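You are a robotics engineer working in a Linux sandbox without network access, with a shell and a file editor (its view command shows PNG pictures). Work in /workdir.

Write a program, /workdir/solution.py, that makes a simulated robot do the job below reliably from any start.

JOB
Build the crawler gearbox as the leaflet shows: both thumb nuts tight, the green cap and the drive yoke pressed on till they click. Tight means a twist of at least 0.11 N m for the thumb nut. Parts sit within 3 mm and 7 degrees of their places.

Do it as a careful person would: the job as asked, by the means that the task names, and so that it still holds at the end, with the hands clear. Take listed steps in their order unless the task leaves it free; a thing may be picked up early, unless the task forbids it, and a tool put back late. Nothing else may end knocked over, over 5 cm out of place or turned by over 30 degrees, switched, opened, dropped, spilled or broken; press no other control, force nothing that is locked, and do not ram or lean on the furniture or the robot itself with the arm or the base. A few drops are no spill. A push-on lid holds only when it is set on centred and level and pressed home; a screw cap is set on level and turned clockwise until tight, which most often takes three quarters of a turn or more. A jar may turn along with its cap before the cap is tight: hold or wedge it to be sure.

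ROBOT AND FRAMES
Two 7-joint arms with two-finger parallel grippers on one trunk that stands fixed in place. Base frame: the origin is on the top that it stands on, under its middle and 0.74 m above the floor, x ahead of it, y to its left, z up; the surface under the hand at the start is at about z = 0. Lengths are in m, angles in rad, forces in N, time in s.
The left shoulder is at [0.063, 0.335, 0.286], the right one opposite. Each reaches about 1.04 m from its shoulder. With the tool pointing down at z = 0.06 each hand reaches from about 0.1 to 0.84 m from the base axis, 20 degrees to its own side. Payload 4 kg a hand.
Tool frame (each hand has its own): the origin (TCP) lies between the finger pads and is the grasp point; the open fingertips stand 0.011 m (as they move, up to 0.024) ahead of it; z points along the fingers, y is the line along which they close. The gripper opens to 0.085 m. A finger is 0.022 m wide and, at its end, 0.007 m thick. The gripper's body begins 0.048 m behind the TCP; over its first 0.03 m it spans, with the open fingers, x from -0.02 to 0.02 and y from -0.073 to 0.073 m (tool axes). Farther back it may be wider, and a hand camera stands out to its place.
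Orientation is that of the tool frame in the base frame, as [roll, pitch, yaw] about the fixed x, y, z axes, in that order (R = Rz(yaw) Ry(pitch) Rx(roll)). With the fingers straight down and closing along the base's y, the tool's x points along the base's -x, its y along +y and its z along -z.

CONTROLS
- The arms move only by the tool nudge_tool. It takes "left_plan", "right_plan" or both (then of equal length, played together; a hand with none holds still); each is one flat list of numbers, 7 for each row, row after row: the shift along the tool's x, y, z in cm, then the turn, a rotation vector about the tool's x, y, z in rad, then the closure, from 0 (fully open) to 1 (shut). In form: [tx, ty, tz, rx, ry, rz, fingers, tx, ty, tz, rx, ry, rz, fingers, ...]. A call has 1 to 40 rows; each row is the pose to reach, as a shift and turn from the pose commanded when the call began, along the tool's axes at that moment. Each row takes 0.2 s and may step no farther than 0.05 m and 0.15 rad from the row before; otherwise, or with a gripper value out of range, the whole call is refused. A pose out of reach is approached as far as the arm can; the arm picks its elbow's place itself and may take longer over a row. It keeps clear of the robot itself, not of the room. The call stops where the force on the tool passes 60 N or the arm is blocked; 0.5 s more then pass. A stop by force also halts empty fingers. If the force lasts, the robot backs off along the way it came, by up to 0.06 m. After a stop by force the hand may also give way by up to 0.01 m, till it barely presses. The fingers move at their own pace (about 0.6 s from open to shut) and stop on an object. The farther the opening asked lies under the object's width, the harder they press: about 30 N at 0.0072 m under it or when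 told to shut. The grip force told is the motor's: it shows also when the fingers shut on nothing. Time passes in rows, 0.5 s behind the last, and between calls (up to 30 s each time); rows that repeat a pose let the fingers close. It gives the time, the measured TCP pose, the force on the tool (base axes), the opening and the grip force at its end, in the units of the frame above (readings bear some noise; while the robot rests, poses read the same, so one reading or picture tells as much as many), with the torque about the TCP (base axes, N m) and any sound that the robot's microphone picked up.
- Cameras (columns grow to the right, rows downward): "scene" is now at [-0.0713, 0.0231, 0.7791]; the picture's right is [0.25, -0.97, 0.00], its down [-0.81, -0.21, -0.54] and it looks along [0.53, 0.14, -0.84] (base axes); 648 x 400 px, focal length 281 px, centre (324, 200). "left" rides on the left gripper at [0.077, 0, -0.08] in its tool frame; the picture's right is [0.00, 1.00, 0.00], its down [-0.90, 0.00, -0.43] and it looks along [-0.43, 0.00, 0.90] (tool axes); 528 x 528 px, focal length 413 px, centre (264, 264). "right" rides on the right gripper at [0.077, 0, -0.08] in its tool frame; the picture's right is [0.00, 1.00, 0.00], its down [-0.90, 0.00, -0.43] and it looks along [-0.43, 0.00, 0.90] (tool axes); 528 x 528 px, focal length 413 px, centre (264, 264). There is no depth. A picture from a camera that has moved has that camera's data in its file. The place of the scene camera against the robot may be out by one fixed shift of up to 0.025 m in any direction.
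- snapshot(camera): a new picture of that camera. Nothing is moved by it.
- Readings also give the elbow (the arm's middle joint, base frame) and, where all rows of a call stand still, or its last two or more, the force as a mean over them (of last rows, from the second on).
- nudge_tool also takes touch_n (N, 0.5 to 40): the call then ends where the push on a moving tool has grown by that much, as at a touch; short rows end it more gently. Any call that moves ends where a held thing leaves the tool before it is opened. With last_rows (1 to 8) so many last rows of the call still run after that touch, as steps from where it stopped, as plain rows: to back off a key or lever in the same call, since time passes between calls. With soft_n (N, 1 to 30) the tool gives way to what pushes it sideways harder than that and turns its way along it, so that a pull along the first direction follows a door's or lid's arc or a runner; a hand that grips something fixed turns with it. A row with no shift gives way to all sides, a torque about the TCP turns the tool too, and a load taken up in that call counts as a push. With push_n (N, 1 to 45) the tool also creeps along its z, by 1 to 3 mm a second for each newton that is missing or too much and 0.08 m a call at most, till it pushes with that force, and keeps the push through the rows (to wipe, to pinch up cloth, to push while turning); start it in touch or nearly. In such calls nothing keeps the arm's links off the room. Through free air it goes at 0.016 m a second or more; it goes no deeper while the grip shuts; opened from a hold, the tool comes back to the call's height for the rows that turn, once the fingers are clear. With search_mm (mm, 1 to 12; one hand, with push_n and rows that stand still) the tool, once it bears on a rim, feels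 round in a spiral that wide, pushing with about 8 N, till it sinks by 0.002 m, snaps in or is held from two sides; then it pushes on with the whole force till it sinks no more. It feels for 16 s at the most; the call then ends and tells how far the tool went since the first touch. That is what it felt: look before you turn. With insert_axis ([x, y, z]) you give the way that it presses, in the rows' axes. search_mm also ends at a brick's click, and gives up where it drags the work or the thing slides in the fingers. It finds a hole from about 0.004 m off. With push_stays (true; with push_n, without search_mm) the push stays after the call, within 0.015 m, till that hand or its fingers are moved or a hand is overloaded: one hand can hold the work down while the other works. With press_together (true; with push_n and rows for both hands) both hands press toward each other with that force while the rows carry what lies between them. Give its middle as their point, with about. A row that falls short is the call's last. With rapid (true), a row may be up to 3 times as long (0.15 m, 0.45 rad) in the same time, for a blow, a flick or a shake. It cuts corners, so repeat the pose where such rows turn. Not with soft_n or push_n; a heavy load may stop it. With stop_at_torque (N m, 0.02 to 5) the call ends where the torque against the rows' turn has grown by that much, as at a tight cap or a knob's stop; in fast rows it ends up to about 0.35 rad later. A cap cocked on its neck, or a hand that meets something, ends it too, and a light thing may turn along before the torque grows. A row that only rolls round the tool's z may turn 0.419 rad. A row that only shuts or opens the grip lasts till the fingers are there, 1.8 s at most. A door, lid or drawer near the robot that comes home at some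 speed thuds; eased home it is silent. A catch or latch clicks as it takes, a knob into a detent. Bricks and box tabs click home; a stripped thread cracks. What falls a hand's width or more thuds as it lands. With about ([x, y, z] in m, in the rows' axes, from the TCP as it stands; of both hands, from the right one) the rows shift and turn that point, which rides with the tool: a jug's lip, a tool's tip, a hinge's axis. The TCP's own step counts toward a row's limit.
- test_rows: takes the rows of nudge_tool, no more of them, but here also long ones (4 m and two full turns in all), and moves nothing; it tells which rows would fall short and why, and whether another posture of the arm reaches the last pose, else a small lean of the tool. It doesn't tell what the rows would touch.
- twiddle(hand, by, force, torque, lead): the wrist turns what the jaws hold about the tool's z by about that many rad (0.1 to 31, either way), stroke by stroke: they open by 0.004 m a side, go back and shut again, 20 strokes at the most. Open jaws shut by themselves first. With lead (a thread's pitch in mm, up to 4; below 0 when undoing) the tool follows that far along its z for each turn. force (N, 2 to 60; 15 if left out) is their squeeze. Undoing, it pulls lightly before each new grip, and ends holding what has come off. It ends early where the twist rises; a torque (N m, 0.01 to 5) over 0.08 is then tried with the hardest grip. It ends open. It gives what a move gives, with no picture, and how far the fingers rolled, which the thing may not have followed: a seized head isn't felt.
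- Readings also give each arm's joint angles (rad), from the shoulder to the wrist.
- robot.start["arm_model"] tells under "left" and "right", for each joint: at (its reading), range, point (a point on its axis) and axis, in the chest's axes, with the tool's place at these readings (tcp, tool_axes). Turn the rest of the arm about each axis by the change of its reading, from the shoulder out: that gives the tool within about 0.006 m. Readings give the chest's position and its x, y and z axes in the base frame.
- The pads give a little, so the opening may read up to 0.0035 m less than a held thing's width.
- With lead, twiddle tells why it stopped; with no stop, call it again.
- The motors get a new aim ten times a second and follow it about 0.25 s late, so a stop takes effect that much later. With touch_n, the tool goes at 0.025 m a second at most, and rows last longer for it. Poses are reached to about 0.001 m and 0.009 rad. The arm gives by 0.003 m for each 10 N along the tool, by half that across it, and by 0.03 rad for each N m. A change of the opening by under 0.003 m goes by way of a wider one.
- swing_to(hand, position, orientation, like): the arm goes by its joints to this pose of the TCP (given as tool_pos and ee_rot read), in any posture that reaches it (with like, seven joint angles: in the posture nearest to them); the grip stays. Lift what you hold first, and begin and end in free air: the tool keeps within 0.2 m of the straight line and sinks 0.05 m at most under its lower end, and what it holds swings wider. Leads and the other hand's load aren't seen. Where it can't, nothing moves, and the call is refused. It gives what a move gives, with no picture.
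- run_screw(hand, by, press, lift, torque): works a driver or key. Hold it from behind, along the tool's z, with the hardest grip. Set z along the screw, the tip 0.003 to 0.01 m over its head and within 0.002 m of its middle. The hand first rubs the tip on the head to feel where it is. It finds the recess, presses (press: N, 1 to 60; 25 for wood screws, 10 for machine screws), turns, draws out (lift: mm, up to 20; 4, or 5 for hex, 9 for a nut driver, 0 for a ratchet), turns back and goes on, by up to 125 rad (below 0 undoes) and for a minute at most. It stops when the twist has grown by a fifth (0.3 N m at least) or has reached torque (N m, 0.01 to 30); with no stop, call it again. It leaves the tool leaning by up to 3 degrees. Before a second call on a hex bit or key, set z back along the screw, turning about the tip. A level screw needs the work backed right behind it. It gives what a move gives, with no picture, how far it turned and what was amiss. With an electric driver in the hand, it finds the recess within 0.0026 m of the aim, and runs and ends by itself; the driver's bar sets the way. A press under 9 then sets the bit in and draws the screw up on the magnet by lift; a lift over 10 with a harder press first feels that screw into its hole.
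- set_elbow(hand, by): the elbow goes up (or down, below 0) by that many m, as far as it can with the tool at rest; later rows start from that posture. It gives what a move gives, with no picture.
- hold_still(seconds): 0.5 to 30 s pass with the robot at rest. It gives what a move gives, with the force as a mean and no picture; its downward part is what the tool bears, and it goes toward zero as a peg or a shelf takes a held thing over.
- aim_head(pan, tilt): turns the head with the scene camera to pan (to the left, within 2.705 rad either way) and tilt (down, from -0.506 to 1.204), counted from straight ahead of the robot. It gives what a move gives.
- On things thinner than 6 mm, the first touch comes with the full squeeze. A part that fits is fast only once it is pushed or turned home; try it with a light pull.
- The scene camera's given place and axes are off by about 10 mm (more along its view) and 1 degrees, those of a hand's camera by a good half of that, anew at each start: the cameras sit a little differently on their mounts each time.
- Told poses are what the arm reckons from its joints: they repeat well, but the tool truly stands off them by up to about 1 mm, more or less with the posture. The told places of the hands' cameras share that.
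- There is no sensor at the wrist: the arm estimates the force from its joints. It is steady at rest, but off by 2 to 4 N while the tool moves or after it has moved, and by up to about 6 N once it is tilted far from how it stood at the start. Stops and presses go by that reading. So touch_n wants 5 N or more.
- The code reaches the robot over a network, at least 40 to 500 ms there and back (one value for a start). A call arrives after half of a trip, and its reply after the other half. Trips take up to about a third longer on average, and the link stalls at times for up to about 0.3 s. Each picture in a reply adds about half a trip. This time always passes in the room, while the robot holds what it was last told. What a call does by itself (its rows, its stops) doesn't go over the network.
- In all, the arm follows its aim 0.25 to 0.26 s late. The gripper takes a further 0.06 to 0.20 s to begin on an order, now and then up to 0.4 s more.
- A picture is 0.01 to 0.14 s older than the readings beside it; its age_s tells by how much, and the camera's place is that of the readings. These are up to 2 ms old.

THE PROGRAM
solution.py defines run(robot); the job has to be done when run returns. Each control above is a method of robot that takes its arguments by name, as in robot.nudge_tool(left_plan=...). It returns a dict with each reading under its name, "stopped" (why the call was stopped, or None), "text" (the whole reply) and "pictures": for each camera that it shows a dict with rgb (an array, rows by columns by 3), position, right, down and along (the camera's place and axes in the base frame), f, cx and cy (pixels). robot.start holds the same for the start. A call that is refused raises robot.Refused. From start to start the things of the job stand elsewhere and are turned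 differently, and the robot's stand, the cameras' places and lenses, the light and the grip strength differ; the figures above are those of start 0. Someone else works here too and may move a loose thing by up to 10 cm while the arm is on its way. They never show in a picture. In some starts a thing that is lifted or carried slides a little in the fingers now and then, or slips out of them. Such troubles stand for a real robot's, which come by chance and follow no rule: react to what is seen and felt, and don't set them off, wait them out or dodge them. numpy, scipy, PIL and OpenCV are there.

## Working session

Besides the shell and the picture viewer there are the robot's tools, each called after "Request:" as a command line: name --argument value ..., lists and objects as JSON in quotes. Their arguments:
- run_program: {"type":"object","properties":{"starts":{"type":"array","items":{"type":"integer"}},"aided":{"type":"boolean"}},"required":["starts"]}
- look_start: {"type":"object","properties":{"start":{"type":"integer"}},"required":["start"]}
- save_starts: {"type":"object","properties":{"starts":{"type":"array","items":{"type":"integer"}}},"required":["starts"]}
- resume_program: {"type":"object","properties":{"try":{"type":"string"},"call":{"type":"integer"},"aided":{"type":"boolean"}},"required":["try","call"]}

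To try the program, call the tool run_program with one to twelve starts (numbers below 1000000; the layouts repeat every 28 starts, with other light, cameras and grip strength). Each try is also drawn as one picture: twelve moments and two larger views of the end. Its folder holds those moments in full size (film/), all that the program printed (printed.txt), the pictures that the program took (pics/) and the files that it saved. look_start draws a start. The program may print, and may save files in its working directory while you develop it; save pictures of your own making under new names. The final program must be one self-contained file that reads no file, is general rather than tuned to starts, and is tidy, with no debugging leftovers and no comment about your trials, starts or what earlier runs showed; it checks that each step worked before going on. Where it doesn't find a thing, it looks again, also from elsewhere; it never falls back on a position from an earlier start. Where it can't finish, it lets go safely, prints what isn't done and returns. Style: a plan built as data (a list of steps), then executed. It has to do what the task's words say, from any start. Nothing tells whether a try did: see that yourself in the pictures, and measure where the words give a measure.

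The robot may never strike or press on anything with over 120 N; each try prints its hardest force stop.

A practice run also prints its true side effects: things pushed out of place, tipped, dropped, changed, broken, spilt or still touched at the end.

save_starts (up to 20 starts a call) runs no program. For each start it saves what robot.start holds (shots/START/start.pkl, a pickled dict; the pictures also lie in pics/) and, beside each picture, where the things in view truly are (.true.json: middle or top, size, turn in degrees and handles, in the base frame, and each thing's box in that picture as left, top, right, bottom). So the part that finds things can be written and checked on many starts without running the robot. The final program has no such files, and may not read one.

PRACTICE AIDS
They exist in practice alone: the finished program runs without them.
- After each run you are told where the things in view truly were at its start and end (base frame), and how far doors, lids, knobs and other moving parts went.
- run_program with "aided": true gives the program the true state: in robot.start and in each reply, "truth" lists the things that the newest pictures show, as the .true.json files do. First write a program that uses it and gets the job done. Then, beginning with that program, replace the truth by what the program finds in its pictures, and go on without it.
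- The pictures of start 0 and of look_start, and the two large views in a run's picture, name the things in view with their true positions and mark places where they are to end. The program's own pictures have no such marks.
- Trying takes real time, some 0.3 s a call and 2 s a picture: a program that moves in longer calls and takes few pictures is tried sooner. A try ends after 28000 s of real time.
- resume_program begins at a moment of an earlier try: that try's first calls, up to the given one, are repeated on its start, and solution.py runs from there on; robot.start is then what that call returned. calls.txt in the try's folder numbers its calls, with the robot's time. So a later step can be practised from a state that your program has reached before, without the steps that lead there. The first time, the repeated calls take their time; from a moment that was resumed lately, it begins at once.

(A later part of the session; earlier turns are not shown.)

```bash
cd /workdir; cat src/25_find.py src/30_table.py src/40_hand.py
```

```text
# ---------------------------------------------------------------------------
# Finding things from afar
# ---------------------------------------------------------------------------

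def within(value, limits):
    return (value >= limits[0]) & (value <= limits[1])


def blobs(view, mask, thinnest=2):
    """The mask's connected regions that lie wholly in the picture, each with its convex hull."""
    mask = cv2.morphologyEx(mask.astype(np.uint8), cv2.MORPH_CLOSE, np.ones((3, 3), np.uint8))
    mask = ndimage.binary_opening(mask, np.ones((thinnest, thinnest)))
    count, labels, stats, _ = cv2.connectedComponentsWithStats(mask.astype(np.uint8))
    for label in range(1, count):
        x, y, width, height, area = stats[label]
        if area >= 40 and view.shows(np.array([[x, y], [x + width, y + height]]), 1).all():
            region = labels == label
            yield region, cv2.convexHull(cv2.findNonZero(region.astype(np.uint8)))[:, 0]


def find_loose(view):
    """The loose parts that a view shows standing on the bare table."""
    red, blue, light = view.tones
    vivid = (np.abs(red) > 0.22) | (blue < -0.3)
    regions = list(blobs(view, vivid))
    regions += [blob for blob in blobs(view, ~view.bare_table) if vivid[blob[0]].mean() < 0.08]
    found = []
    for region, hull in regions:
        moments, sides = cv2.moments(hull), cv2.minAreaRect(hull)[1]
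        area = moments["m00"] + cv2.arcLength(hull, True) / 2
        if moments["m00"] < 20 or region.sum() < 0.4 * area or max(sides) > 2.2 * min(sides):
            continue
        pixel = np.array([moments["m10"], moments["m01"]]) / moments["m00"]
        ray = view.on_level(pixel, 8 * MM) - view.eye
        depth, distance = ray @ view.axes[:, 2], np.linalg.norm(ray)
        if ray[2] > -0.55 * distance:
            continue
        width = 2 * np.sqrt(area / np.pi * depth / distance) * depth / view.focal / MM
        redness = view.lookup(red, pixel + np.linspace(0.1, 0.8, 8)[:, None, None] * (hull - pixel)).mean(axis=1)
        middle = redness[:6].mean() / max(redness[5:].mean(), 0.2)
        looks = (*(np.median(tone[region]) for tone in (red, blue, light)), width, middle)
        for kind in LOOSE_KINDS:
            if all(map(within, looks, astuple(kind.patch))):
                place = view.on_level(pixel, max(7 * MM, 0.55 * kind.height)) * (1, 1, 0)
                around = view.project(place + (kind.width / 2 + 12 * MM) * CIRCLE)
                if view.lookup(view.bare_table, around).mean() > 0.45:
                    found.append(Part(kind, Frame(place, np.eye(3)), clarity=(ray[2] / distance) ** 2 / distance))
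    return found


def find_slab(view, mask, z, length, width):
    """The frame of a level slab of this size that the mask shows around height z, or None."""
    for _, hull in blobs(view, mask, thinnest=5):
        outline = view.on_level(hull, z)[:, :2].astype(np.float32)
        (x, y), sides, angle = cv2.minAreaRect(outline / MM)
        if within(max(sides) - length / MM, (-10, 22)) and within(min(sides) - width / MM, (-5, 12)):
            yaw = np.radians(angle) + (0 if sides[0] > sides[1] else np.pi / 2)
            return Frame(np.array([x, y, 0.0]) * MM, turned(yaw))
    return None


def find_plate(view, edges, foot, z, width):
    """The frame of the blue plate of this width, turned the way that its rings lie, or None."""
    red, blue, _ = view.tones
    slab = find_slab(view, (red < -0.1) & (blue > 0.25), foot + z, 190 * MM, width)
    if slab is None:
        return None
    frame = Frame(slab.origin + foot * UP, slab.axes)
    middle_ring = [edge for edge in edges if edge.x == MIDDLE / MM]
    both_ways = [edge for edge in edges if edge not in middle_ring]
    for span in (6 * MM, 4 * MM, 3 * MM):
        frame, share = fit([view], both_ways, frame, shifts(AHEAD, LEFT, UP) + turns(0.08, UP), span)
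    ways = frame, Frame(frame.origin, turned(frame.yaw + np.pi))
    frame = max(ways, key=lambda way: fit([view], middle_ring, way, shifts(AHEAD, LEFT), 0)[1])
    return frame if share > 0.4 else None


def find_base(view):
    return find_plate(view, BASE_EDGES, 0.0, 12 * MM, 60 * MM)


def find_bridge(view):
    frame = find_plate(view, BRIDGE.edges, BRIDGE.rest, 4 * MM, BRIDGE.width)
    return [Part(BRIDGE, frame)] if frame else []


def find_rack(view):
    red, blue, light = view.tones
    grey = within(red, (0.04, 0.2)) & within(blue, (0.045, 0.22)) & (light < 0.1)
    return find_slab(view, grey, 3 * MM, 141 * MM, 43 * MM)


def find_shafts(views, rack):
    """The shafts in the rack's sockets: the brass one, and of the others the dark one is short."""
    found = []
    for x in (-45 * MM, 0.0, 45 * MM):
        place = rack.at([x, 0, LONG_SHAFT.rest])
        column = place + np.linspace(25 * MM, 42 * MM, 9)[:, None] * UP
        tones = [[np.median(view.lookup(tone, view.project(column))) for tone in view.tones] for view in views]
        found.append((np.median(tones, axis=0), Frame(place, np.eye(3))))
    brass, *others = sorted(found, key=lambda item: item[0][1])
    dark, silver = sorted(others, key=lambda item: item[0][2])
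    return [Part(OUTPUT_SHAFT, brass[1]), Part(SHORT_SHAFT, dark[1]), Part(LONG_SHAFT, silver[1])]


def find_prongs(views, frame):
    """The yoke's frame, turned so that its x runs from prong to prong."""
    ways = [Frame(frame.origin, turned(yaw)) for yaw in np.radians(np.arange(0, 180, 3))]
    frame = max(ways, key=lambda way: votes(views, PRONGS, way, np.zeros((1, 3)))[0])
    return fit(views, YOKE.edges + PRONGS, frame, shifts(AHEAD, LEFT, UP) + turns(8 * MM, UP), 0)[0]


def screw_sightings(view, base):
    """The base's screws that show clearly in a view, as their places on the base and pixels."""
    base, _ = fit([view], BASE_EDGES, base, shifts(AHEAD, LEFT, UP) + turns(0.08, UP), 2 * MM)
    for screw in SCREWS:
        frame, share = fit([view], [screw], base, shifts(AHEAD, LEFT), 1 * MM)
        place = np.array([screw.x, screw.y, screw.z]) * MM
        pixel = view.project(frame.at(place))
        if share > 0.7 and view.shows(pixel, 12):
            yield view, place, pixel


def calibrate(sightings, base):
    """The camera's mount and the base's frame that explain all sightings of the base's screws."""
    views = {view for view, _, _ in sightings}
    if len(views) < 3 or len(sightings) < 14:
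        raise Trouble("the base's screws are not seen well enough")

    def misses(values):
        frame = Frame(values[6:9], turned(values[9]))
        for view in views:
            view.set_mount(values[:6])
        priors = [values[:3] / (20 * MM), values[3:6] / 0.03, [values[8] / (0.5 * MM)]]
        return np.concatenate([view.project(frame.at(place)) - pixel for view, place, pixel in sightings] + priors)

    guess = np.concatenate([np.zeros(6), base.origin, [base.yaw]])
    result = least_squares(misses, guess, loss="soft_l1", f_scale=0.5, x_scale=0.01)
    if np.median(np.abs(result.fun)) > 0.6:
        raise Trouble("the views of the base do not agree")
    return result.x[:6], Frame(result.x[6:9], turned(result.x[9]))


# ---------------------------------------------------------------------------
# What stands on the table
# ---------------------------------------------------------------------------

CELL = 5 * MM
SHOULDERS = {"left": np.array([0.063, 0.335, 0.286]), "right": np.array([0.063, -0.335, 0.286])}


def cylinder(place, radius, height):
    """Points on the wall and the top of an upright cylinder."""
    circle = heading(spread(0, 2 * np.pi, 4 * MM / radius))
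    wall = [place + radius * circle + z * UP for z in spread(0, height)]
    return np.concatenate(wall + [place + r * circle + height * UP for r in spread(0, radius)])


def block(frame, length, width, height):
    """Points that fill a block standing on the frame's origin."""
    sides = spread(-length / 2, length / 2), spread(-width / 2, width / 2), spread(0, height, 6 * MM)
    return frame.at(np.stack(np.meshgrid(*sides), axis=-1).reshape(-1, 3))


def outline(part):
    if part.kind is BRIDGE:
        return block(part.frame, BRIDGE.length, BRIDGE.width, BRIDGE.height)
    return cylinder(part.frame.origin, part.kind.width / 2, part.kind.height)


def robot_body():
    """The head's post with its foot and its overhanging plate, and the arms' pedestals,
    with some of the distance that the robot keeps from itself."""
    plate = Frame(np.array([0.04, 0, 0.08]), np.eye(3))
    return np.concatenate([cylinder(np.zeros(3), 0.052, 0.012), cylinder(np.zeros(3), 0.04, 0.5),
                           block(plate, 0.08, 0.05, 0.03)]
                          + [cylinder(place * (1, 1, 0), 0.062, 0.35) for place in SHOULDERS.values()])


class Table:
    """The loose parts, the parts built in so far, and all else that the hands must keep clear of."""

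    def __init__(self):
        x, y = np.meshgrid(np.arange(-0.1, 0.75, CELL), np.arange(-0.6, 0.6, CELL), indexing="ij")
        self.cells = np.stack([x, y, np.zeros_like(x)], axis=-1)
        self.loose, self.built = [], []
        self.fixed = robot_body()

    def map_out(self, views, base, rack):
        """Whatever hides the table and is no part of the job counts as an obstacle: a sheet of
        paper behind the base as a leaflet that leans back, anything else that is wide as a wall."""
        bare, paper = np.zeros((2,) + self.cells.shape[:2], bool)
        for view in views:
            red, blue, light = view.tones
            pixels = view.project(self.cells)
            bare |= view.lookup(view.bare_table, pixels)
            paper |= view.lookup((red > 0.06) & (np.abs(blue) < 0.12) & (light > -0.15), pixels)
        fixtures = [block(base, 0.216, 0.08, 8 * MM), block(base, 0.19, 0.06, 20 * MM),
                    block(rack, 0.14, 0.044, 6 * MM), block(rack, 0.106, 0.016, 18 * MM)]
        fixtures += [cylinder(base.at([x, 0, 0]), 3 * MM, 62 * MM) for x in STUDS]
        known = np.concatenate(fixtures + [robot_body()] + [outline(part) for part in self.loose])
        near_known = cKDTree(known[:, :2]).query(self.cells[..., :2], distance_upper_bound=0.012)[0] < 0.012
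        other = ndimage.binary_opening(~bare & ~near_known, np.ones((2, 2)))
        leaflet = other & ndimage.binary_closing(paper, np.ones((7, 7))) & (self.cells[..., 0] > base.origin[0])
        leaflet = ndimage.binary_opening(leaflet, np.ones((9, 15)))
        behind = np.cumsum(np.cumsum(leaflet, axis=0) > 0, axis=0) * CELL
        slope = ndimage.maximum_filter(2.75 * behind, size=(3, 7))
        sheet = within(slope, (CELL, 0.32))
        wide = ndimage.binary_opening(ndimage.maximum_filter(other, 3), np.ones((27, 27))) & (slope == 0)
        wall = wide & ~ndimage.binary_erosion(wide)
        heights = [self.cells[other] + z * UP for z in (0.01, 0.02, 0.03)]
        heights += [self.cells[sheet] + (slope[sheet, None] - drop) * UP for drop in (0.0, 0.007)]
        heights += [self.cells[wall] + z * UP for z in spread(0.04, 0.36, 0.01)]
        self.fixed = np.concatenate(fixtures + heights + [robot_body()])

    def note(self, view):
        """Bring the list of loose parts up to date with a view."""
        seen = find_loose(view) + find_bridge(view)
        for part in list(self.loose):
            spot = part.frame.origin + part.kind.height / 2 * UP + 0.4 * part.kind.width * CIRCLE
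            if view.lookup(view.bare_table, view.project(spot)).all() and part.kind.patch:
                self.loose.remove(part)
        for new in seen:
            if any(part.kind is new.kind is BRIDGE for part in self.built):
                continue
            same = [part for part in self.loose if apart(part.frame.origin, new.frame.origin) < 14 * MM
                    or part.kind is new.kind is BRIDGE]
            if not same:
                self.loose.append(new)
            elif new.clarity > 0.8 * same[0].clarity or new.kind is same[0].kind:
                same[0].kind, same[0].frame = new.kind, new.frame
                same[0].clarity = max(same[0].clarity, new.clarity)

    def obstacles(self, without=None):
        parts = [outline(part) for part in self.loose + self.built if part is not without]
        return cKDTree(np.concatenate([self.fixed] + parts))


# ---------------------------------------------------------------------------
# The hands
# ---------------------------------------------------------------------------

FULL_OPENING = 0.0851
UPPER_ARM, FOREARM, WRIST = 0.4208, 0.3143, 0.3095
OPEN_ZONE = np.array([[0.22, -0.17], [0.33, 0.17]])
ABOVE_ALL = 0.40
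GIVE = 0.3 * MM


@dataclass(frozen=True)
class Pose:
    """A pose of the tool: head is the way to its camera's side, toward which it may lean."""
    position: np.ndarray
    head: float
    lean: float = 0.0

    @cached_property
    def frame(self):
        axes = Rotation.from_euler("yz", [self.lean, self.head]).as_matrix() * (1, -1, -1)
        return Frame(self.position, axes)

    def moved(self, shift):
        return replace(self, position=self.position + shift)

    def back(self, distance):
        return self.moved(-distance * self.frame.axes[:, 2])

    def at_height(self, z):
        return self.moved((z - self.position[2]) * UP)

    @property
    def gate(self):
        """The nearest pose in the middle of the table, where the hand is free to turn."""
        return replace(self, position=np.append(np.clip(self.position[:2], *OPEN_ZONE), self.position[2]))


def fingertip_lead(opening):
    """How far the fingertips stand ahead of the TCP."""
    return np.interp(opening / MM, (0, 8, 17, 25, 34, 51, 68, 85), (24, 24.3, 24.4, 23.7, 23.1, 20.6, 16.8, 11)) * MM


def gripper_spheres(opening):
    """Spheres (x, y, z, radius) in the tool's frame that cover fingers, body, wrist and camera."""
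    tip, half = fingertip_lead(opening) / MM, opening / 2 / MM
    spheres = [(x * side, (half + out) * finger, tip - back, radius)
               for finger in (-1, 1) for side in (-1, 1)
               for x, out, back, radius in ((2.5, 3.5, 3, 3.5), (7.5, 3.5, 3, 3.5), (6, 5, 12, 5), (5, 7, 23, 7),
                                            (6, 13, 37, 11), (6, 20, 54, 14), (4, 18, 74, 17))]
    spheres += [(0, 0, -z, radius) for z, radius in ((72, 24), (105, 42), (140, 46), (190, 48), (250, 48), (310, 55))]
    spheres += [(x, y, -95, 22) for x in (55, 80) for y in (-12, 12)]
    return np.array(spheres) * MM


def room(poses, opening, obstacles):
    """The least distance between the gripper at any of these poses and the obstacles."""
    spheres = gripper_spheres(opening)
    centres = np.array([pose.frame.at(spheres[:, :3]) for pose in poses])
    return (obstacles.query(centres, distance_upper_bound=0.08)[0] - spheres[:, 3]).min()


class Hand:
    """One arm with its gripper and camera. It keeps its own measure of where the base is."""

    def __init__(self, robot, side):
        self.robot, self.side, self.shoulder = robot, side, SHOULDERS[side]
        self.sign = 1 if side == "left" else -1
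        self.mount, self.base = np.zeros(6), None
        self.closure, self.parked = 0.0, False
        self.read(robot.start)
        self.aim = self.pose
        self.tool_in_camera = View(robot.start["pictures"][side], self.mount).told.relative(self.tool)

    def read(self, reply):
        axes = Rotation.from_euler("xyz", reply[self.side + "_ee_rot"]).as_matrix()
        self.tool = Frame(np.array(reply[self.side + "_tool_pos"], float), axes)
        self.pose = Pose(self.tool.origin, np.arctan2(axes[0, 1], -axes[1, 1]), np.arctan2(-axes[2, 0], -axes[2, 2]))
        self.opening = reply[self.side + "_opening"]
        self.push = max(0.0, -axes[:, 2] @ reply[self.side + "_wrist_force"])
        return reply

    def joints(self, pose):
        """The arm's plain posture at a pose, with the elbow up; None where it is out of reach."""
        along = pose.frame.axes[:, 2]
        wrist = pose.position - WRIST * along - self.shoulder
        span, azimuth = np.linalg.norm(wrist), bearing_of(wrist)
        if not 0.252 < span < 0.722:
            return None
        elbow = np.pi - np.arccos((UPPER_ARM ** 2 + FOREARM ** 2 - span ** 2) / (2 * UPPER_ARM * FOREARM))
        raised = np.arccos(wrist[2] / span) - np.arcsin(FOREARM * np.sin(elbow) / span)
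        forearm = np.sin(raised + elbow) * heading(azimuth) + np.cos(raised + elbow) * UP
        bend, roll = np.arccos(forearm @ along), wrap(pose.head - azimuth)
        if bend > 2.0 or abs(roll) > 2.75:
            return None
        return [-self.sign * azimuth, raised, 0.0, elbow, 0.0, bend, -self.sign * roll]

    def line(self, start, end, step):
        """Poses on the straight way from start to end, turned so that the wrist does not wind up."""
        first, last = (bearing_of(pose.position - self.shoulder) for pose in (start, end))
        turn = wrap(end.head - last) - wrap(start.head - first) + wrap(last - first)
        if abs(wrap(turn)) < 0.1:
            turn = wrap(turn)
        count = np.ceil(max(np.linalg.norm(end.position - start.position) / step,
                            np.hypot(turn, end.lean - start.lean) / 0.13, 1))
        return [Pose(start.position + (end.position - start.position) * share, start.head + turn * share,
                     start.lean + (end.lean - start.lean) * share) for share in np.arange(1, count + 1) / count]

    def rows(self, poses):
        rows = []
        for pose in poses:
            step = self.aim.frame.relative(pose.frame)
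            rows += [*(step.origin * 100), *Rotation.from_matrix(step.axes).as_rotvec(), self.closure]
        return {self.side + "_plan": [float(value) for value in rows]}

    def play(self, poses, **options):
        """Run through the poses till one call stops; gives the last reply."""
        for first in range(0, len(poses), 40):
            chunk = poses[first:first + 40]
            reply = self.read(self.robot.nudge_tool(**self.rows(chunk), **options))
            short = np.linalg.norm(self.pose.position - chunk[-1].position) > 8 * MM
            if reply["stopped"] or short or "push_n" in options:
                self.aim = self.pose.back(-GIVE * self.push if "push_n" in options else 0.0)
                break
            self.aim = chunk[-1]
        return reply

    def glide(self, *waypoints, step=0.035):
        """Go through free air by straight lines."""
        poses = [self.aim]
        for waypoint in waypoints:
            poses += self.line(poses[-1], waypoint, step)
        reply = self.play(poses[1:] + poses[-1:])
        if reply["stopped"] or np.linalg.norm(self.pose.position - poses[-1].position) > 8 * MM:
            raise Trouble(f"the {self.side} hand did not get there: {reply['stopped'] or 'out of reach'}")

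    def swing(self, pose):
        """Go by the joints, which ends exactly at the pose and in the plain posture."""
        like = self.joints(pose)
        if like is None:
            raise Trouble(f"out of the {self.side} hand's reach")
        angles = Rotation.from_matrix(pose.frame.axes).as_euler("xyz")
        reply = self.read(self.robot.swing_to(hand=self.side, position=pose.position.tolist(),
                                              orientation=angles.tolist(), like=[float(j) for j in like]))
        self.aim = self.pose if reply["stopped"] else pose
        if reply["stopped"]:
            raise Trouble(f"the {self.side} hand did not get there: {reply['stopped']}")

    def travel(self, pose):
        """Go to a pose above the things on the table, turning only over the table's middle."""
        z = max(self.aim.position[2], pose.position[2])
        start, end = self.aim.at_height(z).gate, pose.at_height(z).gate
        if self.parked:
            self.swing(replace(end, lean=0.0).at_height(ABOVE_ALL))
            self.parked = False
            self.glide(replace(pose.gate, lean=0.0), pose.gate, pose)
        else:
            self.glide(self.aim.at_height(z), start, replace(start, lean=0.0), replace(end, lean=0.0), end,
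                       pose.at_height(z), pose)
        self.swing(pose)

    def park(self):
        if not self.parked:
            if self.aim.position[2] < 0.25:
                self.glide(self.aim.gate, replace(self.aim.gate, lean=0.0))
            self.glide(self.aim.at_height(max(ABOVE_ALL, self.aim.position[2])))
            self.swing(Pose(np.array([0.5, 0.33 * self.sign, 0.6]), 0.0, -0.6))
            self.parked = True

    def feel(self, pose, force=6.0, step=2.5 * MM):
        """Go slowly toward a pose, till a touch ends the way."""
        start = self.aim
        reply = self.play(self.line(start, pose, step) + [pose], touch_n=force)
        if reply["stopped"]:
            way = pose.position - start.position
            self.aim = start.moved(way * ((self.pose.position - start.position) @ way) / (way @ way))
        return reply

    def grip(self, opening):
        self.closure = float(np.clip(1 - opening / FULL_OPENING, 0, 1))
        return self.play([self.aim] * 3)

    def look(self):
        self.play([self.aim] * 2)
        view = View(self.robot.snapshot(camera=self.side)["pictures"][self.side], self.mount)
        self.tool = view.told.carrying(self.tool_in_camera)
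        return view
```

```bash
cd /workdir; cat src/50_job.py src/90_run.py dev_tail.py vhead.py
```

```text
# ---------------------------------------------------------------------------
# The job
# ---------------------------------------------------------------------------

SURVEY = ((0.34, 0.12, 1.57), (0.34, 0.30, -1.57), (0.22, 0.22, 0.0), (0.20, 0.02, -0.3))
SLACK = 12 * MM
CRUISE = 88 * MM
TRIES = 4


@dataclass
class Grasp:
    """A part in a hand: its frame in the tool's axes, and how it first looked there."""
    hand: Hand
    kind: Kind
    hold: Frame
    looked: np.ndarray = None

    @property
    def frame(self):
        return self.hand.tool.carrying(self.hold)

    @property
    def holds(self):
        return abs(self.hand.opening - self.kind.width) < 4.5 * MM

    def pose_for(self, place, head):
        """The tool's pose that has the part's foot at this place."""
        pose = Pose(np.zeros(3), head, self.hand.aim.lean)
        return pose.moved(place - pose.frame.at(self.hold.origin))


def grasp_pose(kind, place, head, lean):
    """Where the tool takes a part. Leaning, it holds it nearer to the fingertips' lower corners."""
    aside = max(0.0, 11 * MM - (kind.tip - 1 * MM) / np.sin(lean)) if lean else 0.0
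    pose = Pose(place + kind.tip * UP, head, lean)
    return pose.moved(-aside * pose.frame.axes[:, 0]).back(fingertip_lead(kind.width))


class Job:
    def __init__(self, robot):
        self.robot = robot
        self.hands = [Hand(robot, "left"), Hand(robot, "right")]
        self.table = Table()
        self.grasp = None

    def use(self, hand):
        self.working = hand
        for other in self.hands:
            if other is not hand:
                other.park()

    # Looking over the table

    def survey(self):
        views = []
        for hand in self.hands:
            self.use(hand)
            hand.park()
            hand.grip(FULL_OPENING)
            own = []
            for x, y, head in SURVEY:
                pose = Pose(np.array([x, y * hand.sign, 0.33]), head * hand.sign)
                (hand.glide if own else hand.travel)(pose)
                own.append(hand.look())
            if hand.base is None:
                self.calibrate(hand, views + own)
                for view in own:
                    view.set_mount(hand.mount)
            views += own
        racks = [(view, find_rack(view)) for view in views]
        racks = [(view, rack) for view, rack in racks if rack]
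        if not racks:
            raise Trouble("the shafts' rack is not seen")
        rack = min(racks, key=lambda item: apart(item[0].eye, item[1].origin))[1]
        built = [part.kind for part in self.table.built]
        self.table.loose = [part for part in find_shafts([view for view, _ in racks], rack) if part.kind not in built]
        for view in views:
            self.table.note(view)
        self.table.map_out(views, self.hands[0].base, rack)

    def calibrate(self, hand, survey):
        bases = [base for base in map(find_base, survey) if base]
        if not bases:
            raise Trouble("the gearbox's base is not seen")
        base = bases[0]
        sightings = []
        outward = bearing_of(base.origin - hand.shoulder)
        for head in outward + hand.sign * np.array([2.4, 0.8, -0.8, -2.4]):
            hand.travel(Pose(base.origin * (1, 1, 0) + 0.18 * UP + 0.04 * heading(head), head))
            view = hand.look()
            seen = find_base(view)
            sightings += screw_sightings(view, seen) if seen else []
        hand.mount, base = calibrate(sightings, base)
        along = base.yaw + (0 if hand.side == "left" else np.pi)
        for x, z, head in ((STUDS[0], 0.12, along), (STUDS[1], 0.12, along), (0, 0.085, along),
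                           (0, 0.085, outward + hand.sign * 2.4)):
            hand.travel(Pose(base.at([x, 0, z]), head))
            sightings += screw_sightings(hand.look(), base)
        hand.mount, hand.base = calibrate(sightings, base)

    # Fetching a part

    def choose_approach(self, part):
        """The hand and the pose with which a part is best taken: upright, with room to spare."""
        kind, obstacles = part.kind, self.table.obstacles(without=part)
        heads = part.frame.yaw + np.arange(0, 2 * np.pi, np.pi if kind is BRIDGE else np.pi / 12)
        options = []
        for lean in (0.0, 0.25, 0.45, 0.65):
            for hand, head in itertools.product(self.hands, heads):
                pose = grasp_pose(kind, part.frame.origin, head, lean)
                above = pose.back(0.1)
                way = [pose] + hand.line(pose, above, 0.012) + hand.line(above, above.gate, 0.03)
                postures = [hand.joints(step) for step in way]
                if None in postures:
                    continue
                spare = room(way, kind.width + SLACK, obstacles)
                usual = abs(wrap(head + hand.sign * np.pi / 2))
                cost = (12 - min(spare / MM, 12) + 0.5 * hand.parked + 0.5 * usual + 8 * lean
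                        + 3 * max(0, abs(postures[0][6]) - 2) + 8 * max(0, abs(postures[0][3] - 1.7) - 0.6))
                cost += sum(6 for other, old in part.tried if other is hand and abs(wrap(old.head - head)) < 0.4)
                if spare > 1.5 * MM:
                    options.append((cost, hand, pose))
            if options and min(option[0] for option in options) < 9 + 8 * lean:
                break
        if not options:
            raise Trouble(f"there is no room to take the {kind.name}")
        return min(options, key=lambda option: option[0])[1:]

    def locate(self, hand, part, pose):
        """Measure a part from straight above and from over its grasp; gives its frame."""
        kind, above = part.kind, pose.back(0.1)
        beyond = above.moved(-0.055 * heading(pose.head))
        fits = hand.joints(beyond) and room([beyond], kind.width + SLACK, self.table.obstacles()) > 8 * MM
        hand.travel(beyond if fits else above)
        views = [hand.look()]
        known = part.frame.origin
        self.table.note(views[0])
        if part not in self.table.loose or part.kind is not kind or apart(known, part.frame.origin) > 8 * MM:
            raise Trouble(f"the {kind.name} is not where it was")
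        turning = turns(0.08, UP) if kind is BRIDGE else []
        frame, _ = fit(views, kind.edges, part.frame, shifts(AHEAD, LEFT) + turning, 8 * MM)
        head = pose.head + wrap(frame.yaw - part.frame.yaw)
        hand.glide(above)
        hand.swing(grasp_pose(kind, frame.origin, head, pose.lean).back(0.045))
        views.append(hand.look())
        frame, _ = fit(views, kind.edges, frame, shifts(AHEAD, LEFT, UP) + turning)
        if min(fit([view], kind.edges, frame, shifts(AHEAD, LEFT), 0)[1] for view in views) < 0.3:
            self.table.note(views[1])
            raise Trouble(f"the {kind.name} is not seen clearly")
        frame = find_prongs(views, frame) if kind is YOKE else frame
        self.raw = frame
        return Frame(np.append(frame.origin[:2], part.frame.origin[2]), frame.axes)

    def pick(self, kind):
        parts = [part for part in self.table.loose if part.kind is kind]
        if not parts:
            self.survey()
            raise Trouble(f"no {kind.name} was in sight")
        part = min(parts, key=lambda part: apart(part.frame.origin, self.hands[0].base.origin))
        hand, pose = self.choose_approach(part)
        part.tried.append((hand, pose))
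        self.use(hand)
        hand.grip(kind.width + SLACK)
        frame = self.locate(hand, part, pose)
        pose = grasp_pose(kind, frame.origin, hand.aim.head, pose.lean)
        hand.glide(pose.back(0.03))
        if hand.feel(pose, step=4 * MM)["stopped"]:
            raise Trouble(f"the fingers touched something beside the {kind.name}")
        hand.grip(0)
        if abs(hand.opening - kind.width) > 4.5 * MM:
            raise Trouble(f"the fingers did not close on the {kind.name}")
        self.table.loose.remove(part)
        hold = hand.tool.relative(frame)
        self.grasp = Grasp(hand, kind, Frame(hold.origin * (1, 0, 1), hold.axes))
        self.grasp.looked = self.in_hand()
        hand.glide(pose.back(0.02), step=0.01)
        hand.glide(pose.back((CRUISE - frame.origin[2]) / np.cos(pose.lean)))
        self.watch()

    def in_hand(self):
        """Where the held part seems to be, in the tool's axes."""
        hand = self.grasp.hand
        view = hand.look()
        kind = self.grasp.kind
        frame, self.share = fit([view], kind.edges + kind.marks, self.grasp.frame, shifts(*self.grasp.frame.axes.T[:2]))
        return hand.tool.local(frame.origin)

    def watch(self):
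        if not self.grasp.holds:
            raise Trouble("slipped")
        return self.in_hand() - self.grasp.looked

    def set_down(self):
        """Put the held part on the nearest free spot from which it can be taken upright."""
        grasp, hand = self.grasp, self.grasp.hand
        kind, head, obstacles = grasp.kind, hand.aim.head, self.table.obstacles()
        spots = self.table.cells[::2, ::2].reshape(-1, 3)
        spots = spots[obstacles.query(spots + 10 * MM * UP)[0] > kind.width / 2 + 22 * MM]
        outside = np.linalg.norm(spots[:, :2] - np.clip(spots[:, :2], *OPEN_ZONE), axis=1)
        ways = np.linalg.norm(spots[:, :2] - grasp.frame.origin[:2], axis=1) + 1.5 * np.maximum(outside - 0.06, 0)
        for spot in spots[np.argsort(ways)[:600]]:
            pose, upright = grasp.pose_for(spot, head), grasp_pose(kind, spot, head, 0.0)
            above = pose.at_height(hand.aim.position[2])
            way = hand.line(hand.aim, above, 0.03) + hand.line(above, pose, 0.02) + [upright, upright.back(0.1)]
            if all(map(hand.joints, way)) and room(way[2:], kind.width + SLACK, obstacles) > 14 * MM:
                break
        else:
            raise Trouble(f"there is no free spot for the {kind.name}")
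        hand.glide(above, pose.moved(12 * MM * UP))
        hand.feel(pose.moved(-1.5 * MM * UP))
        self.table.loose.append(Part(kind, Frame(spot, np.eye(3))))
        self.let_go()

    # Building a part in

    def insert(self, step):
        grasp, hand = self.grasp, self.grasp.hand
        head = hand.base.yaw + (0 if hand.side == "left" else np.pi)
        if step.kind is YOKE:
            turn = wrap(2 * (hand.base.yaw - grasp.frame.yaw + hand.aim.head - head)) / 2
            head += turn
        home = grasp.pose_for(hand.base.at([step.x, 0, step.seat]), head)
        hand.travel(home.back(CRUISE - step.seat))
        if step.mouth + 8 * MM < CRUISE:
            hand.glide(home.back(step.mouth + 8 * MM - step.seat))
            hand.swing(hand.aim)
        self.watch()
        if step.fastening == "screw":
            hand.feel(home)
            for _ in range(5):
                reply = hand.read(self.robot.twiddle(hand=hand.side, by=25.0, lead=1.0, torque=0.15))
                hand.aim = hand.pose
                if reply["stopped"]:
                    break
            return
        if step.fastening == "snap":
            reply = hand.feel(home.back(-2 * MM))
            for force in (10, 15, 22, 30):
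                if "heard" in reply["text"]:
                    break
                reply = hand.play([hand.aim] * 8, push_n=force)
            return
        for _ in range(4):
            hand.feel(home.back(-2 * MM))
            if grasp.frame.origin[2] - hand.base.origin[2] < step.seat + 1.7 * MM:
                return
            hand.play([hand.aim] * 3, push_n=10, search_mm=3)
            home = hand.aim.at_height(home.position[2])
            if grasp.frame.origin[2] - hand.base.origin[2] < step.seat + 1.7 * MM:
                return
        raise Trouble(f"the {step.name} does not go home")

    def let_go(self):
        grasp, hand = self.grasp, self.grasp.hand
        hand.grip(grasp.kind.width + 8 * MM)
        self.grasp = None
        hand.glide(hand.aim.back(0.02), step=0.01)
        hand.glide(hand.aim.back(max(0.0, 0.12 - hand.aim.position[2]) / np.cos(hand.aim.lean)))

    def recover(self):
        """Put down what is held, bring the hand up, and look for a part that was lost."""
        hand = self.working
        if self.grasp and self.grasp.holds:
            hand.glide(hand.aim.back(max(0.0, CRUISE - self.grasp.frame.origin[2]) / np.cos(hand.aim.lean)))
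            self.set_down()
            return
        lost, self.grasp = self.grasp, None
        hand.grip(max(hand.opening, 0.02) + 8 * MM)
        hand.glide(hand.aim.back(max(0.0, 0.12 - hand.aim.position[2]) / np.cos(hand.aim.lean)))
        if lost:
            hand.glide(hand.aim.back(0.08))
            self.table.note(hand.look())

    def attempt(self, step):
        self.pick(step.kind)
        if self.grasp.hand.aim.lean:
            self.set_down()
            self.pick(step.kind)
        hand = self.grasp.hand
        self.insert(step)
        self.let_go()
        self.check(step, hand)
        self.table.built.append(Part(step.kind, Frame(hand.base.at([step.x, 0, step.seat]), hand.base.axes)))

    def check(self, step, hand):
        seat = Frame(hand.base.at([step.x, 0, step.seat]), hand.base.axes)
        frame, share = fit([hand.look()], step.kind.edges + step.kind.marks, seat, shifts(UP), 6 * MM)
        return (frame.origin - seat.origin)[2], share

    def do(self, step):
        for _ in range(TRIES):
            try:
                return self.attempt(step)
            except (Trouble, self.robot.Refused) as trouble:
                print(f"{step.name}: {trouble}")
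                self.recover()
        raise Trouble(f"the {step.name} is not in place")


def run(robot):
    job = Job(robot)
    job.survey()
    for step in PLAN:
        job.do(step)

# ---- dev tail ----
import pickle as _pk, os as _os, traceback as _tb
np.set_printoptions(precision=1, suppress=True, linewidth=200)
TEST=0;_S={'n':0,'calls':0,'tag':'init','job':None}
def log(*a):
    with open('log.txt','a') as f: print(*a,file=f)
_print=print
def print(*a,**k):
    if k: _print(*a,**k)
    else: log('!!',*a)
class _Robot:
    def __init__(s,r): s._r=r;s.start=r.start;s.Refused=r.Refused
    def __getattr__(s,name):
        f=getattr(s._r,name)
        def g(**k):
            if TEST and name=='nudge_tool' and len(k)==1: log('  test',s._r.test_rows(**k)['text'][:300])
            _S['calls']+=1;r=f(**k)
            if TEST and name!='snapshot': log(name,r['left_joint angles'],r['right_joint angles'],r['stopped'])
            if 'clock' in r and name!='snapshot':
                _S['last']=r;gr=_S['job'].grasp
                if gr and gr.holds and abs(r[gr.hand.side+'_opening']-gr.hand.opening)>0.002 and r[gr.hand.side+'_opening']<gr.hand.opening: log('  LOST #%d'%_S['calls'],name,'from',gr.frame.origin*1000,'tcp',gr.hand.tool.origin*1000,'to',np.array(r[gr.hand.side+'_tool_pos'])*1000,r[gr.hand.side+'_opening'])
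            side=k.get('hand') or ('left' if 'left_plan' in k else 'right')
            opt={a:b for a,b in k.items() if a not in('left_plan','right_plan','hand','position','orientation','like','camera')}
            extra=[l for l in r['text'].split('\n') if not any(l.startswith(p) for p in('left_','right_','left joints','right joints','clock','chest','head pan'))]
            if name!='snapshot' and (extra or 'push_n' in opt):
                log('  #%d'%_S['calls'],name,opt,'t%.0f'%r['clock'],np.array(r[side+'_tool_pos'])*1000,'F',r[side+'_wrist_force'],'M',r[side+'_moment'],'w%.1f'%(r[side+'_opening']*1000),' | '.join(extra).replace('the force on the tool changed by as much as was asked; the commanded pose now lies on the row\'s line, as far along as the tool got','TOUCH').replace('; the commanded pose is now the measured one','').replace('the right tool ','').replace('the left tool ','').replace(' (right hand)','').replace(' (left hand)','')[:420])
            return r
        return g
_look=Hand.look
def look(s):
    v=_look(s);_S['n']+=1;j=_S['job'];g=j.grasp if j else None
    pic=dict(rgb=v.rgb,f=v.focal,cx=v.centre[0]+.5,cy=v.centre[1]+.5,position=v.told.origin,right=v.told.axes[:,0],down=v.told.axes[:,1],along=v.told.axes[:,2])
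    _pk.dump(dict(pic=pic,mount=s.mount,side=s.side,tool=(s.tool.origin,s.tool.axes),base=s.base and (s.base.origin,s.base.axes),opening=s.opening,held=g and (g.kind.name,g.hold.origin,g.hold.axes)),open('v%03d_%s.pkl'%(_S['n'],_S['tag']),'wb'))
    return v
Hand.look=look
def _wrapm(cls,name,after):
    f=getattr(cls,name)
    def g(s,*a,**k):
        r=f(s,*a,**k);after(s,r,*a);return r
    setattr(cls,name,g)
_wrapm(Job,'calibrate',lambda s,r,h,*a:log('cal',h.side,h.mount*1000,h.base.origin*1000,round(h.base.yaw,4)))
_wrapm(Job,'survey',lambda s,r:log('survey',len(s.table.loose),{k:n for k in _KINDS if (n:=[np.round(p.frame.origin[:2]*1000).astype(int).tolist() for p in s.table.loose if p.kind.name==k]) is not None and len(n)!=sum(st.kind.name==k for st in PLAN)}))
_wrapm(Job,'choose_approach',lambda s,r,p:log(' approach',p.kind.name,p.frame.origin*1000,r[0].side,'head %.2f lean %.2f'%(wrap(r[1].head),r[1].lean)))
_wrapm(Job,'locate',lambda s,r,h,p,*a:log(' located v%d'%_S['n'],s.raw.origin*1000,'yaw %.3f'%r.yaw))
_wrapm(Job,'in_hand',lambda s,r:log(' in_hand v%d'%_S['n'],np.round((r-s.grasp.hold.origin)*1000,2).tolist(),'hold',s.grasp.hold.origin*1000,'w%.1f'%(s.grasp.hand.opening*1000),'share %.2f'%s.share))
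_wrapm(Job,'check',lambda s,r,*a:log(' check v%d dz %.1f share %.2f'%(_S['n'],r[0]*1000,r[1])))
def _felt(s,r,*a,**k):
    g=_S['job'].grasp
    if g: log('   foot',s.base.local(g.frame.origin)*1000)
_wrapm(Hand,'feel',_felt)
_KINDS={k.name:k for k in [s.kind for s in PLAN]}
_pp=lambda L:[(p.kind.name,p.frame.origin,p.frame.axes) for p in L]
_up=lambda L:[Part(_KINDS[n],Frame(o,a)) for n,o,a in L]
def _save(job,i):
    _pk.dump(dict(i=i,calls=_S['calls'],n=_S['n'],fixed=job.table.fixed,loose=_pp(job.table.loose),built=_pp(job.table.built),hands=[(h.mount,h.base.origin,h.base.axes,h.closure,h.parked,astuple(h.aim)) for h in job.hands]),open('state%02d.pkl'%i,'wb'))
def _load(job,f):
    d=_pk.load(open(f,'rb'));job.table.fixed=np.concatenate([d['fixed'],robot_body()]);job.table.loose=_up(d['loose']);job.table.built=_up(d['built']);_S['calls']=d['calls'];_S['n']=d['n']
    for h,(m,o,a,c,p,aim) in zip(job.hands,d['hands']): h.mount=m;h.base=Frame(o,a);h.closure=c;h.parked=p;h.aim=Pose(*aim)
    return d['i']
def run(robot):
    robot=_Robot(robot);job=_S['job']=Job(robot);first=0
    try:
        if RESUME: first=_load(job,RESUME)
        else: job.survey()
        for i,step in list(enumerate(PLAN))[first:LAST]:
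            _save(job,i);_S['tag']='%02d'%i;log('STEP',i,step.name,'call',_S['calls'])
            try: job.do(step)
            except Trouble as e:
                log('FAILED',e);_S['bad']=_S.get('bad',0)+1
                if _S['bad']>=1: raise
        _save(job,LAST);log('END call',_S['calls'])
    except Exception:
        log(_tb.format_exc()[-500:]);_print(_tb.format_exc()[-100:])
        for h in job.hands: log(h.side,h.pose.position*1000,round(h.pose.head,2),round(h.pose.lean,2),_S['last'][h.side+'_joint angles'])
import glob,pickle,json,sys
for _f in sorted(glob.glob('/workdir/src/[0-8]*.py')): exec(compile(open(_f).read(),_f,'exec'))
from dataclasses import replace
np.set_printoptions(precision=2,suppress=True,linewidth=160)
def draw(V,edges,F,half=None,size=380,dots=True):
    c=V.project(F.at(np.mean([[e.x,e.y,e.z] for e in edges],0)*MM));half=half or int(max(e.radius+abs(e.x) for e in edges)*MM*1.5*413/np.linalg.norm(V.eye-F.origin)+18);k=size/(2*half)
    M=np.array([[k,0,size/2-k*c[0]],[0,k,size/2-k*c[1]]]);im=cv2.warpAffine(V.rgb,M,(size,size),flags=cv2.INTER_CUBIC)
    im=np.clip(255*(im/255.)**0.75,0,255).astype(np.uint8)
    for e in edges if dots else ():
        p=trace(e,F.local(V.eye))[0];p=p[:,p.shape[1]//2]
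        for u in V.project(F.at(p)): cv2.circle(im,tuple(np.rint((u-c)*k+size/2).astype(int).tolist()),1 if size>250 else 0,(0,255,255),-1)
    return np.ascontiguousarray(im[::-1,::-1])
def sheet(ims,cols,f='/tmp/m.png'):
    ims=list(ims);ims+=[ims[0]*0]*(-len(ims)%cols);cv2.imwrite(f,np.vstack([np.hstack(ims[i:i+cols]) for i in range(0,len(ims),cols)])[...,::-1])
def label(im,t): cv2.putText(im,t,(3,13),0,0.42,(255,255,0),1,cv2.LINE_AA);return im
KINDS={s.kind.name:s.kind for s in PLAN}
def loadv(run,n,mount=None):
    d=pickle.load(open(glob.glob(f'/workdir/runs/{run}/v{n:03d}_*')[0],'rb'));V=View(d['pic'],d['mount'] if mount is None else mount)
    V.tool=Frame(*d['tool']);V.mount=d['mount'];V.base=d['base'] and Frame(*d['base']);V.side=d['side'];V.opening=d['opening'];V.held=d['held'] and (KINDS[d['held'][0]],Frame(*d['held'][1:]));return V
```

```bash
cd /workdir; cat lg.sh sm.py pool.py; ls runs | tail -30
```

```text
#!/bin/bash
grep -v "^  File\|^    [a-z~^_(]" /workdir/runs/$1/log.txt | cut -c1-${2:-260}
import sys,re
# compact summary: only picks with something unusual
for r in sys.argv[1:]:
    L=open(f'runs/{r}/log.txt').read().split('\n');cur=None;out=[];tail=[]
    for l in L:
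        if l.startswith(' approach'): cur=dict(t=[l[10:].split('[')[0].strip()[:7]+'/'+('l' if ' left' in l else 'r')+('L' if 'lean 0.00' not in l else '')],odd=False,h=None);out.append(cur)
        elif l.startswith('survey'): out.append(dict(t=[l[:110]],odd='{}' not in l and len(out)==0 or len(out)>0))
        elif cur is None: continue
        elif l.startswith(' located'):
            z=float(l.split('[')[1].split(']')[0].split()[2]);cur['t'].append(l.split()[1]+' z%.1f'%z)
        elif l.startswith(' in_hand'):
            v=eval(l[l.index('['):l.index(']')+1]);cur['t'].append('%.1f,%.1f'%tuple(v[:2]));cur['h']=cur['h'] or v
            if max(abs(a-b) for a,b in zip(v,cur['h']))>.45: cur['odd']=True
        elif l.startswith('   foot'): cur['t'].append('F'+l.split('[')[1].split(']')[0].split()[2])
        elif 'search_mm' in l: cur['t'].append('S');cur['odd']=True
        elif 'heard' in l: cur['t'].append('<'+l.split('heard')[1][2:20]+'>');cur['odd']=True
        elif 'LOST' in l: cur['t'].append(re.sub(r' +',' ',l)[:125]);cur['odd']=True
        elif l.startswith(' check'):
            w=l.split();cur['t'].append('c%s/%s'%(w[3],w[5]));cur['odd']|=abs(float(w[3]))>1.2 or float(w[5])<.3
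        elif l.startswith('!!'): cur['t'].append('!'+l.split(': ',1)[-1][:42]);cur['odd']=True
        elif l.startswith('END') or l.startswith('FAILED') or 'Error' in l: tail.append(l[:90])
    print('==',r,len(out),tail);print(' | '.join(' '.join(c['t']) for c in out if c['odd']))
from vhead import *
import re
def pairs(runs):
    out=[]
    for r in runs:
        kind=None
        for l in open(f'runs/{r}/log.txt'):
            if l.startswith(' approach'): kind=l[10:].split('[')[0].strip();lean='lean 0.00' not in l
            elif l.startswith(' located'):
                n=int(l.split()[1][1:]);o=np.array(l.split('[')[1].split(']')[0].split(),float)*MM
                out.append((kind,r,n,o,float(l.split('yaw')[1].split()[0]),lean))
    return out
RUNS=['016_start0','017_start0']+[f'020_start{i}' for i in range(1,6)]
import functools
@functools.cache
def LV(r,n):
    V=loadv(r,n)
    if int(r[:3])<=20: V.eye=V.eye+1*MM*UP
    c=camtool(r,V.side);V.tool=V.told.carrying(c)
    return V
@functools.cache
def camtool(r,side):
    fs=[]
    for f in sorted(glob.glob(f'runs/{r}/v*.pkl'))[:40]:
        V=loadv(r,int(f.split('/')[-1][1:4]))
        if V.side==side: fs.append(V.told.relative(V.tool))
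    return Frame(np.median([f.origin for f in fs],0),Rotation.from_matrix([f.axes for f in fs]).mean().as_matrix())
def picks(name,runs=None,lean_ok=False):
    out=[]
    for kn,r,n,o,yaw,lean in pairs(runs or RUNS):
        if kn!=name or (lean and not lean_ok): continue
        held=[]
        for m in (n+1,n+2,n+3):
            try: V=LV(r,m)
            except IndexError: break
            if not V.held or V.opening<V.held[0].width-0.005: break
            held.append(V)
        out.append((f'{r[-6:]}:{n}',[LV(r,n-1),LV(r,n)],held,Frame(o,turned(yaw))))
    return out
def frames(P,edges,z0,turn=False):
    out=[]
    for tag,Vs,held,F in P:
        F=Frame(F.origin*(1,1,0)+z0*MM*UP,F.axes)
        F,_=fit(Vs[:1],edges,F,shifts(AHEAD,LEFT)+(turns(.08,UP) if turn else []),8*MM)
        out.append(F)
    return out
def tune(P,Fs,e,dr=1.0,dz=1.5):
    items=[]
    for (tag,Vs,held,_),F in zip(P,Fs):
        items+=[(V,F) for V in Vs]
        if held:
            h=held[0].tool.relative(F);h=Frame(h.origin*(1,0,1),h.axes);items+=[(V,V.tool.carrying(h)) for V in held[:2]]
    def sc(e): return np.mean(np.concatenate([np.sqrt(slope0(V,e,F)) for V,F in items]))**2
    best=e
    for s in (1,.5,.25,.125):
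        best=max([replace(best,radius=round(best.radius+a*s*dr/2,2),z=round(best.z+b*s*dz/2,2)) for a in(-1,0,1) for b in ((-1,0,1) if e.arc!='wall' else (0,))],key=sc)
    return best,sc(best)
def evaluate(P,edges,z0,turn=False,verbose=False):
    zs=[];ih=[];sh=[]
    for (tag,Vs,held,_),F in zip(P,frames(P,edges,z0,turn)):
        F,s=fit(Vs,edges,F,shifts(AHEAD,LEFT,UP)+(turns(.08,UP) if turn else []));zs.append(F.origin[2]/MM-z0);sh.append(s)
        F=Frame(F.origin*(1,1,0)+z0*MM*UP,F.axes)
        if len(held)==3:
            h=held[0].tool.relative(F);h=Frame(h.origin*(1,0,1),h.axes);row=[]
            for V in held:
                G=V.tool.carrying(h);H,s=fit([V],edges,G,shifts(*G.axes.T[:2]));row.append([*(V.tool.local(H.origin)-h.origin)[:2]/MM,s])
            ih.append(row)
            if verbose: print('   ',tag,'z%.1f'%zs[-1],np.round(row,1).tolist())
    ih=np.array(ih);d=ih[:,1:,:2]-ih[:,:1,:2]
    return 'z %.2f±%.2f max %.1f share %.2f min %.2f| hand bias %s sd %s drift sd %s max %.1f share %.2f min %.2f'%(np.mean(zs),np.std(zs),np.abs(zs).max(),np.mean(sh),np.min(sh),ih[...,:2].mean((0,1)),ih[...,:2].std((0,1)),np.sqrt((d**2).mean((0,1))),np.abs(d).max(),ih[...,2].mean(),ih[...,2].min())
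def retool():
    pass

def slope0(V,e,F):
    p,o=sight(V,e,F)
    return slopes_at(V,e,V.project(p)[:,:,None],o)[:,0].clip(0) if len(p) else np.zeros(0)
010_start4
010_start5
010_start6
010_start7
010_start8
010_start9
011_start0
012_start0
013_start0
014_start0
015_start0
016_start0
017_start0
018_start0
019_start0
020_start1
020_start2
020_start3
020_start4
020_start5
021_start10
021_start11
021_start12
021_start2
021_start4
021_start5
021_start6
021_start7
021_start8
021_start9
```

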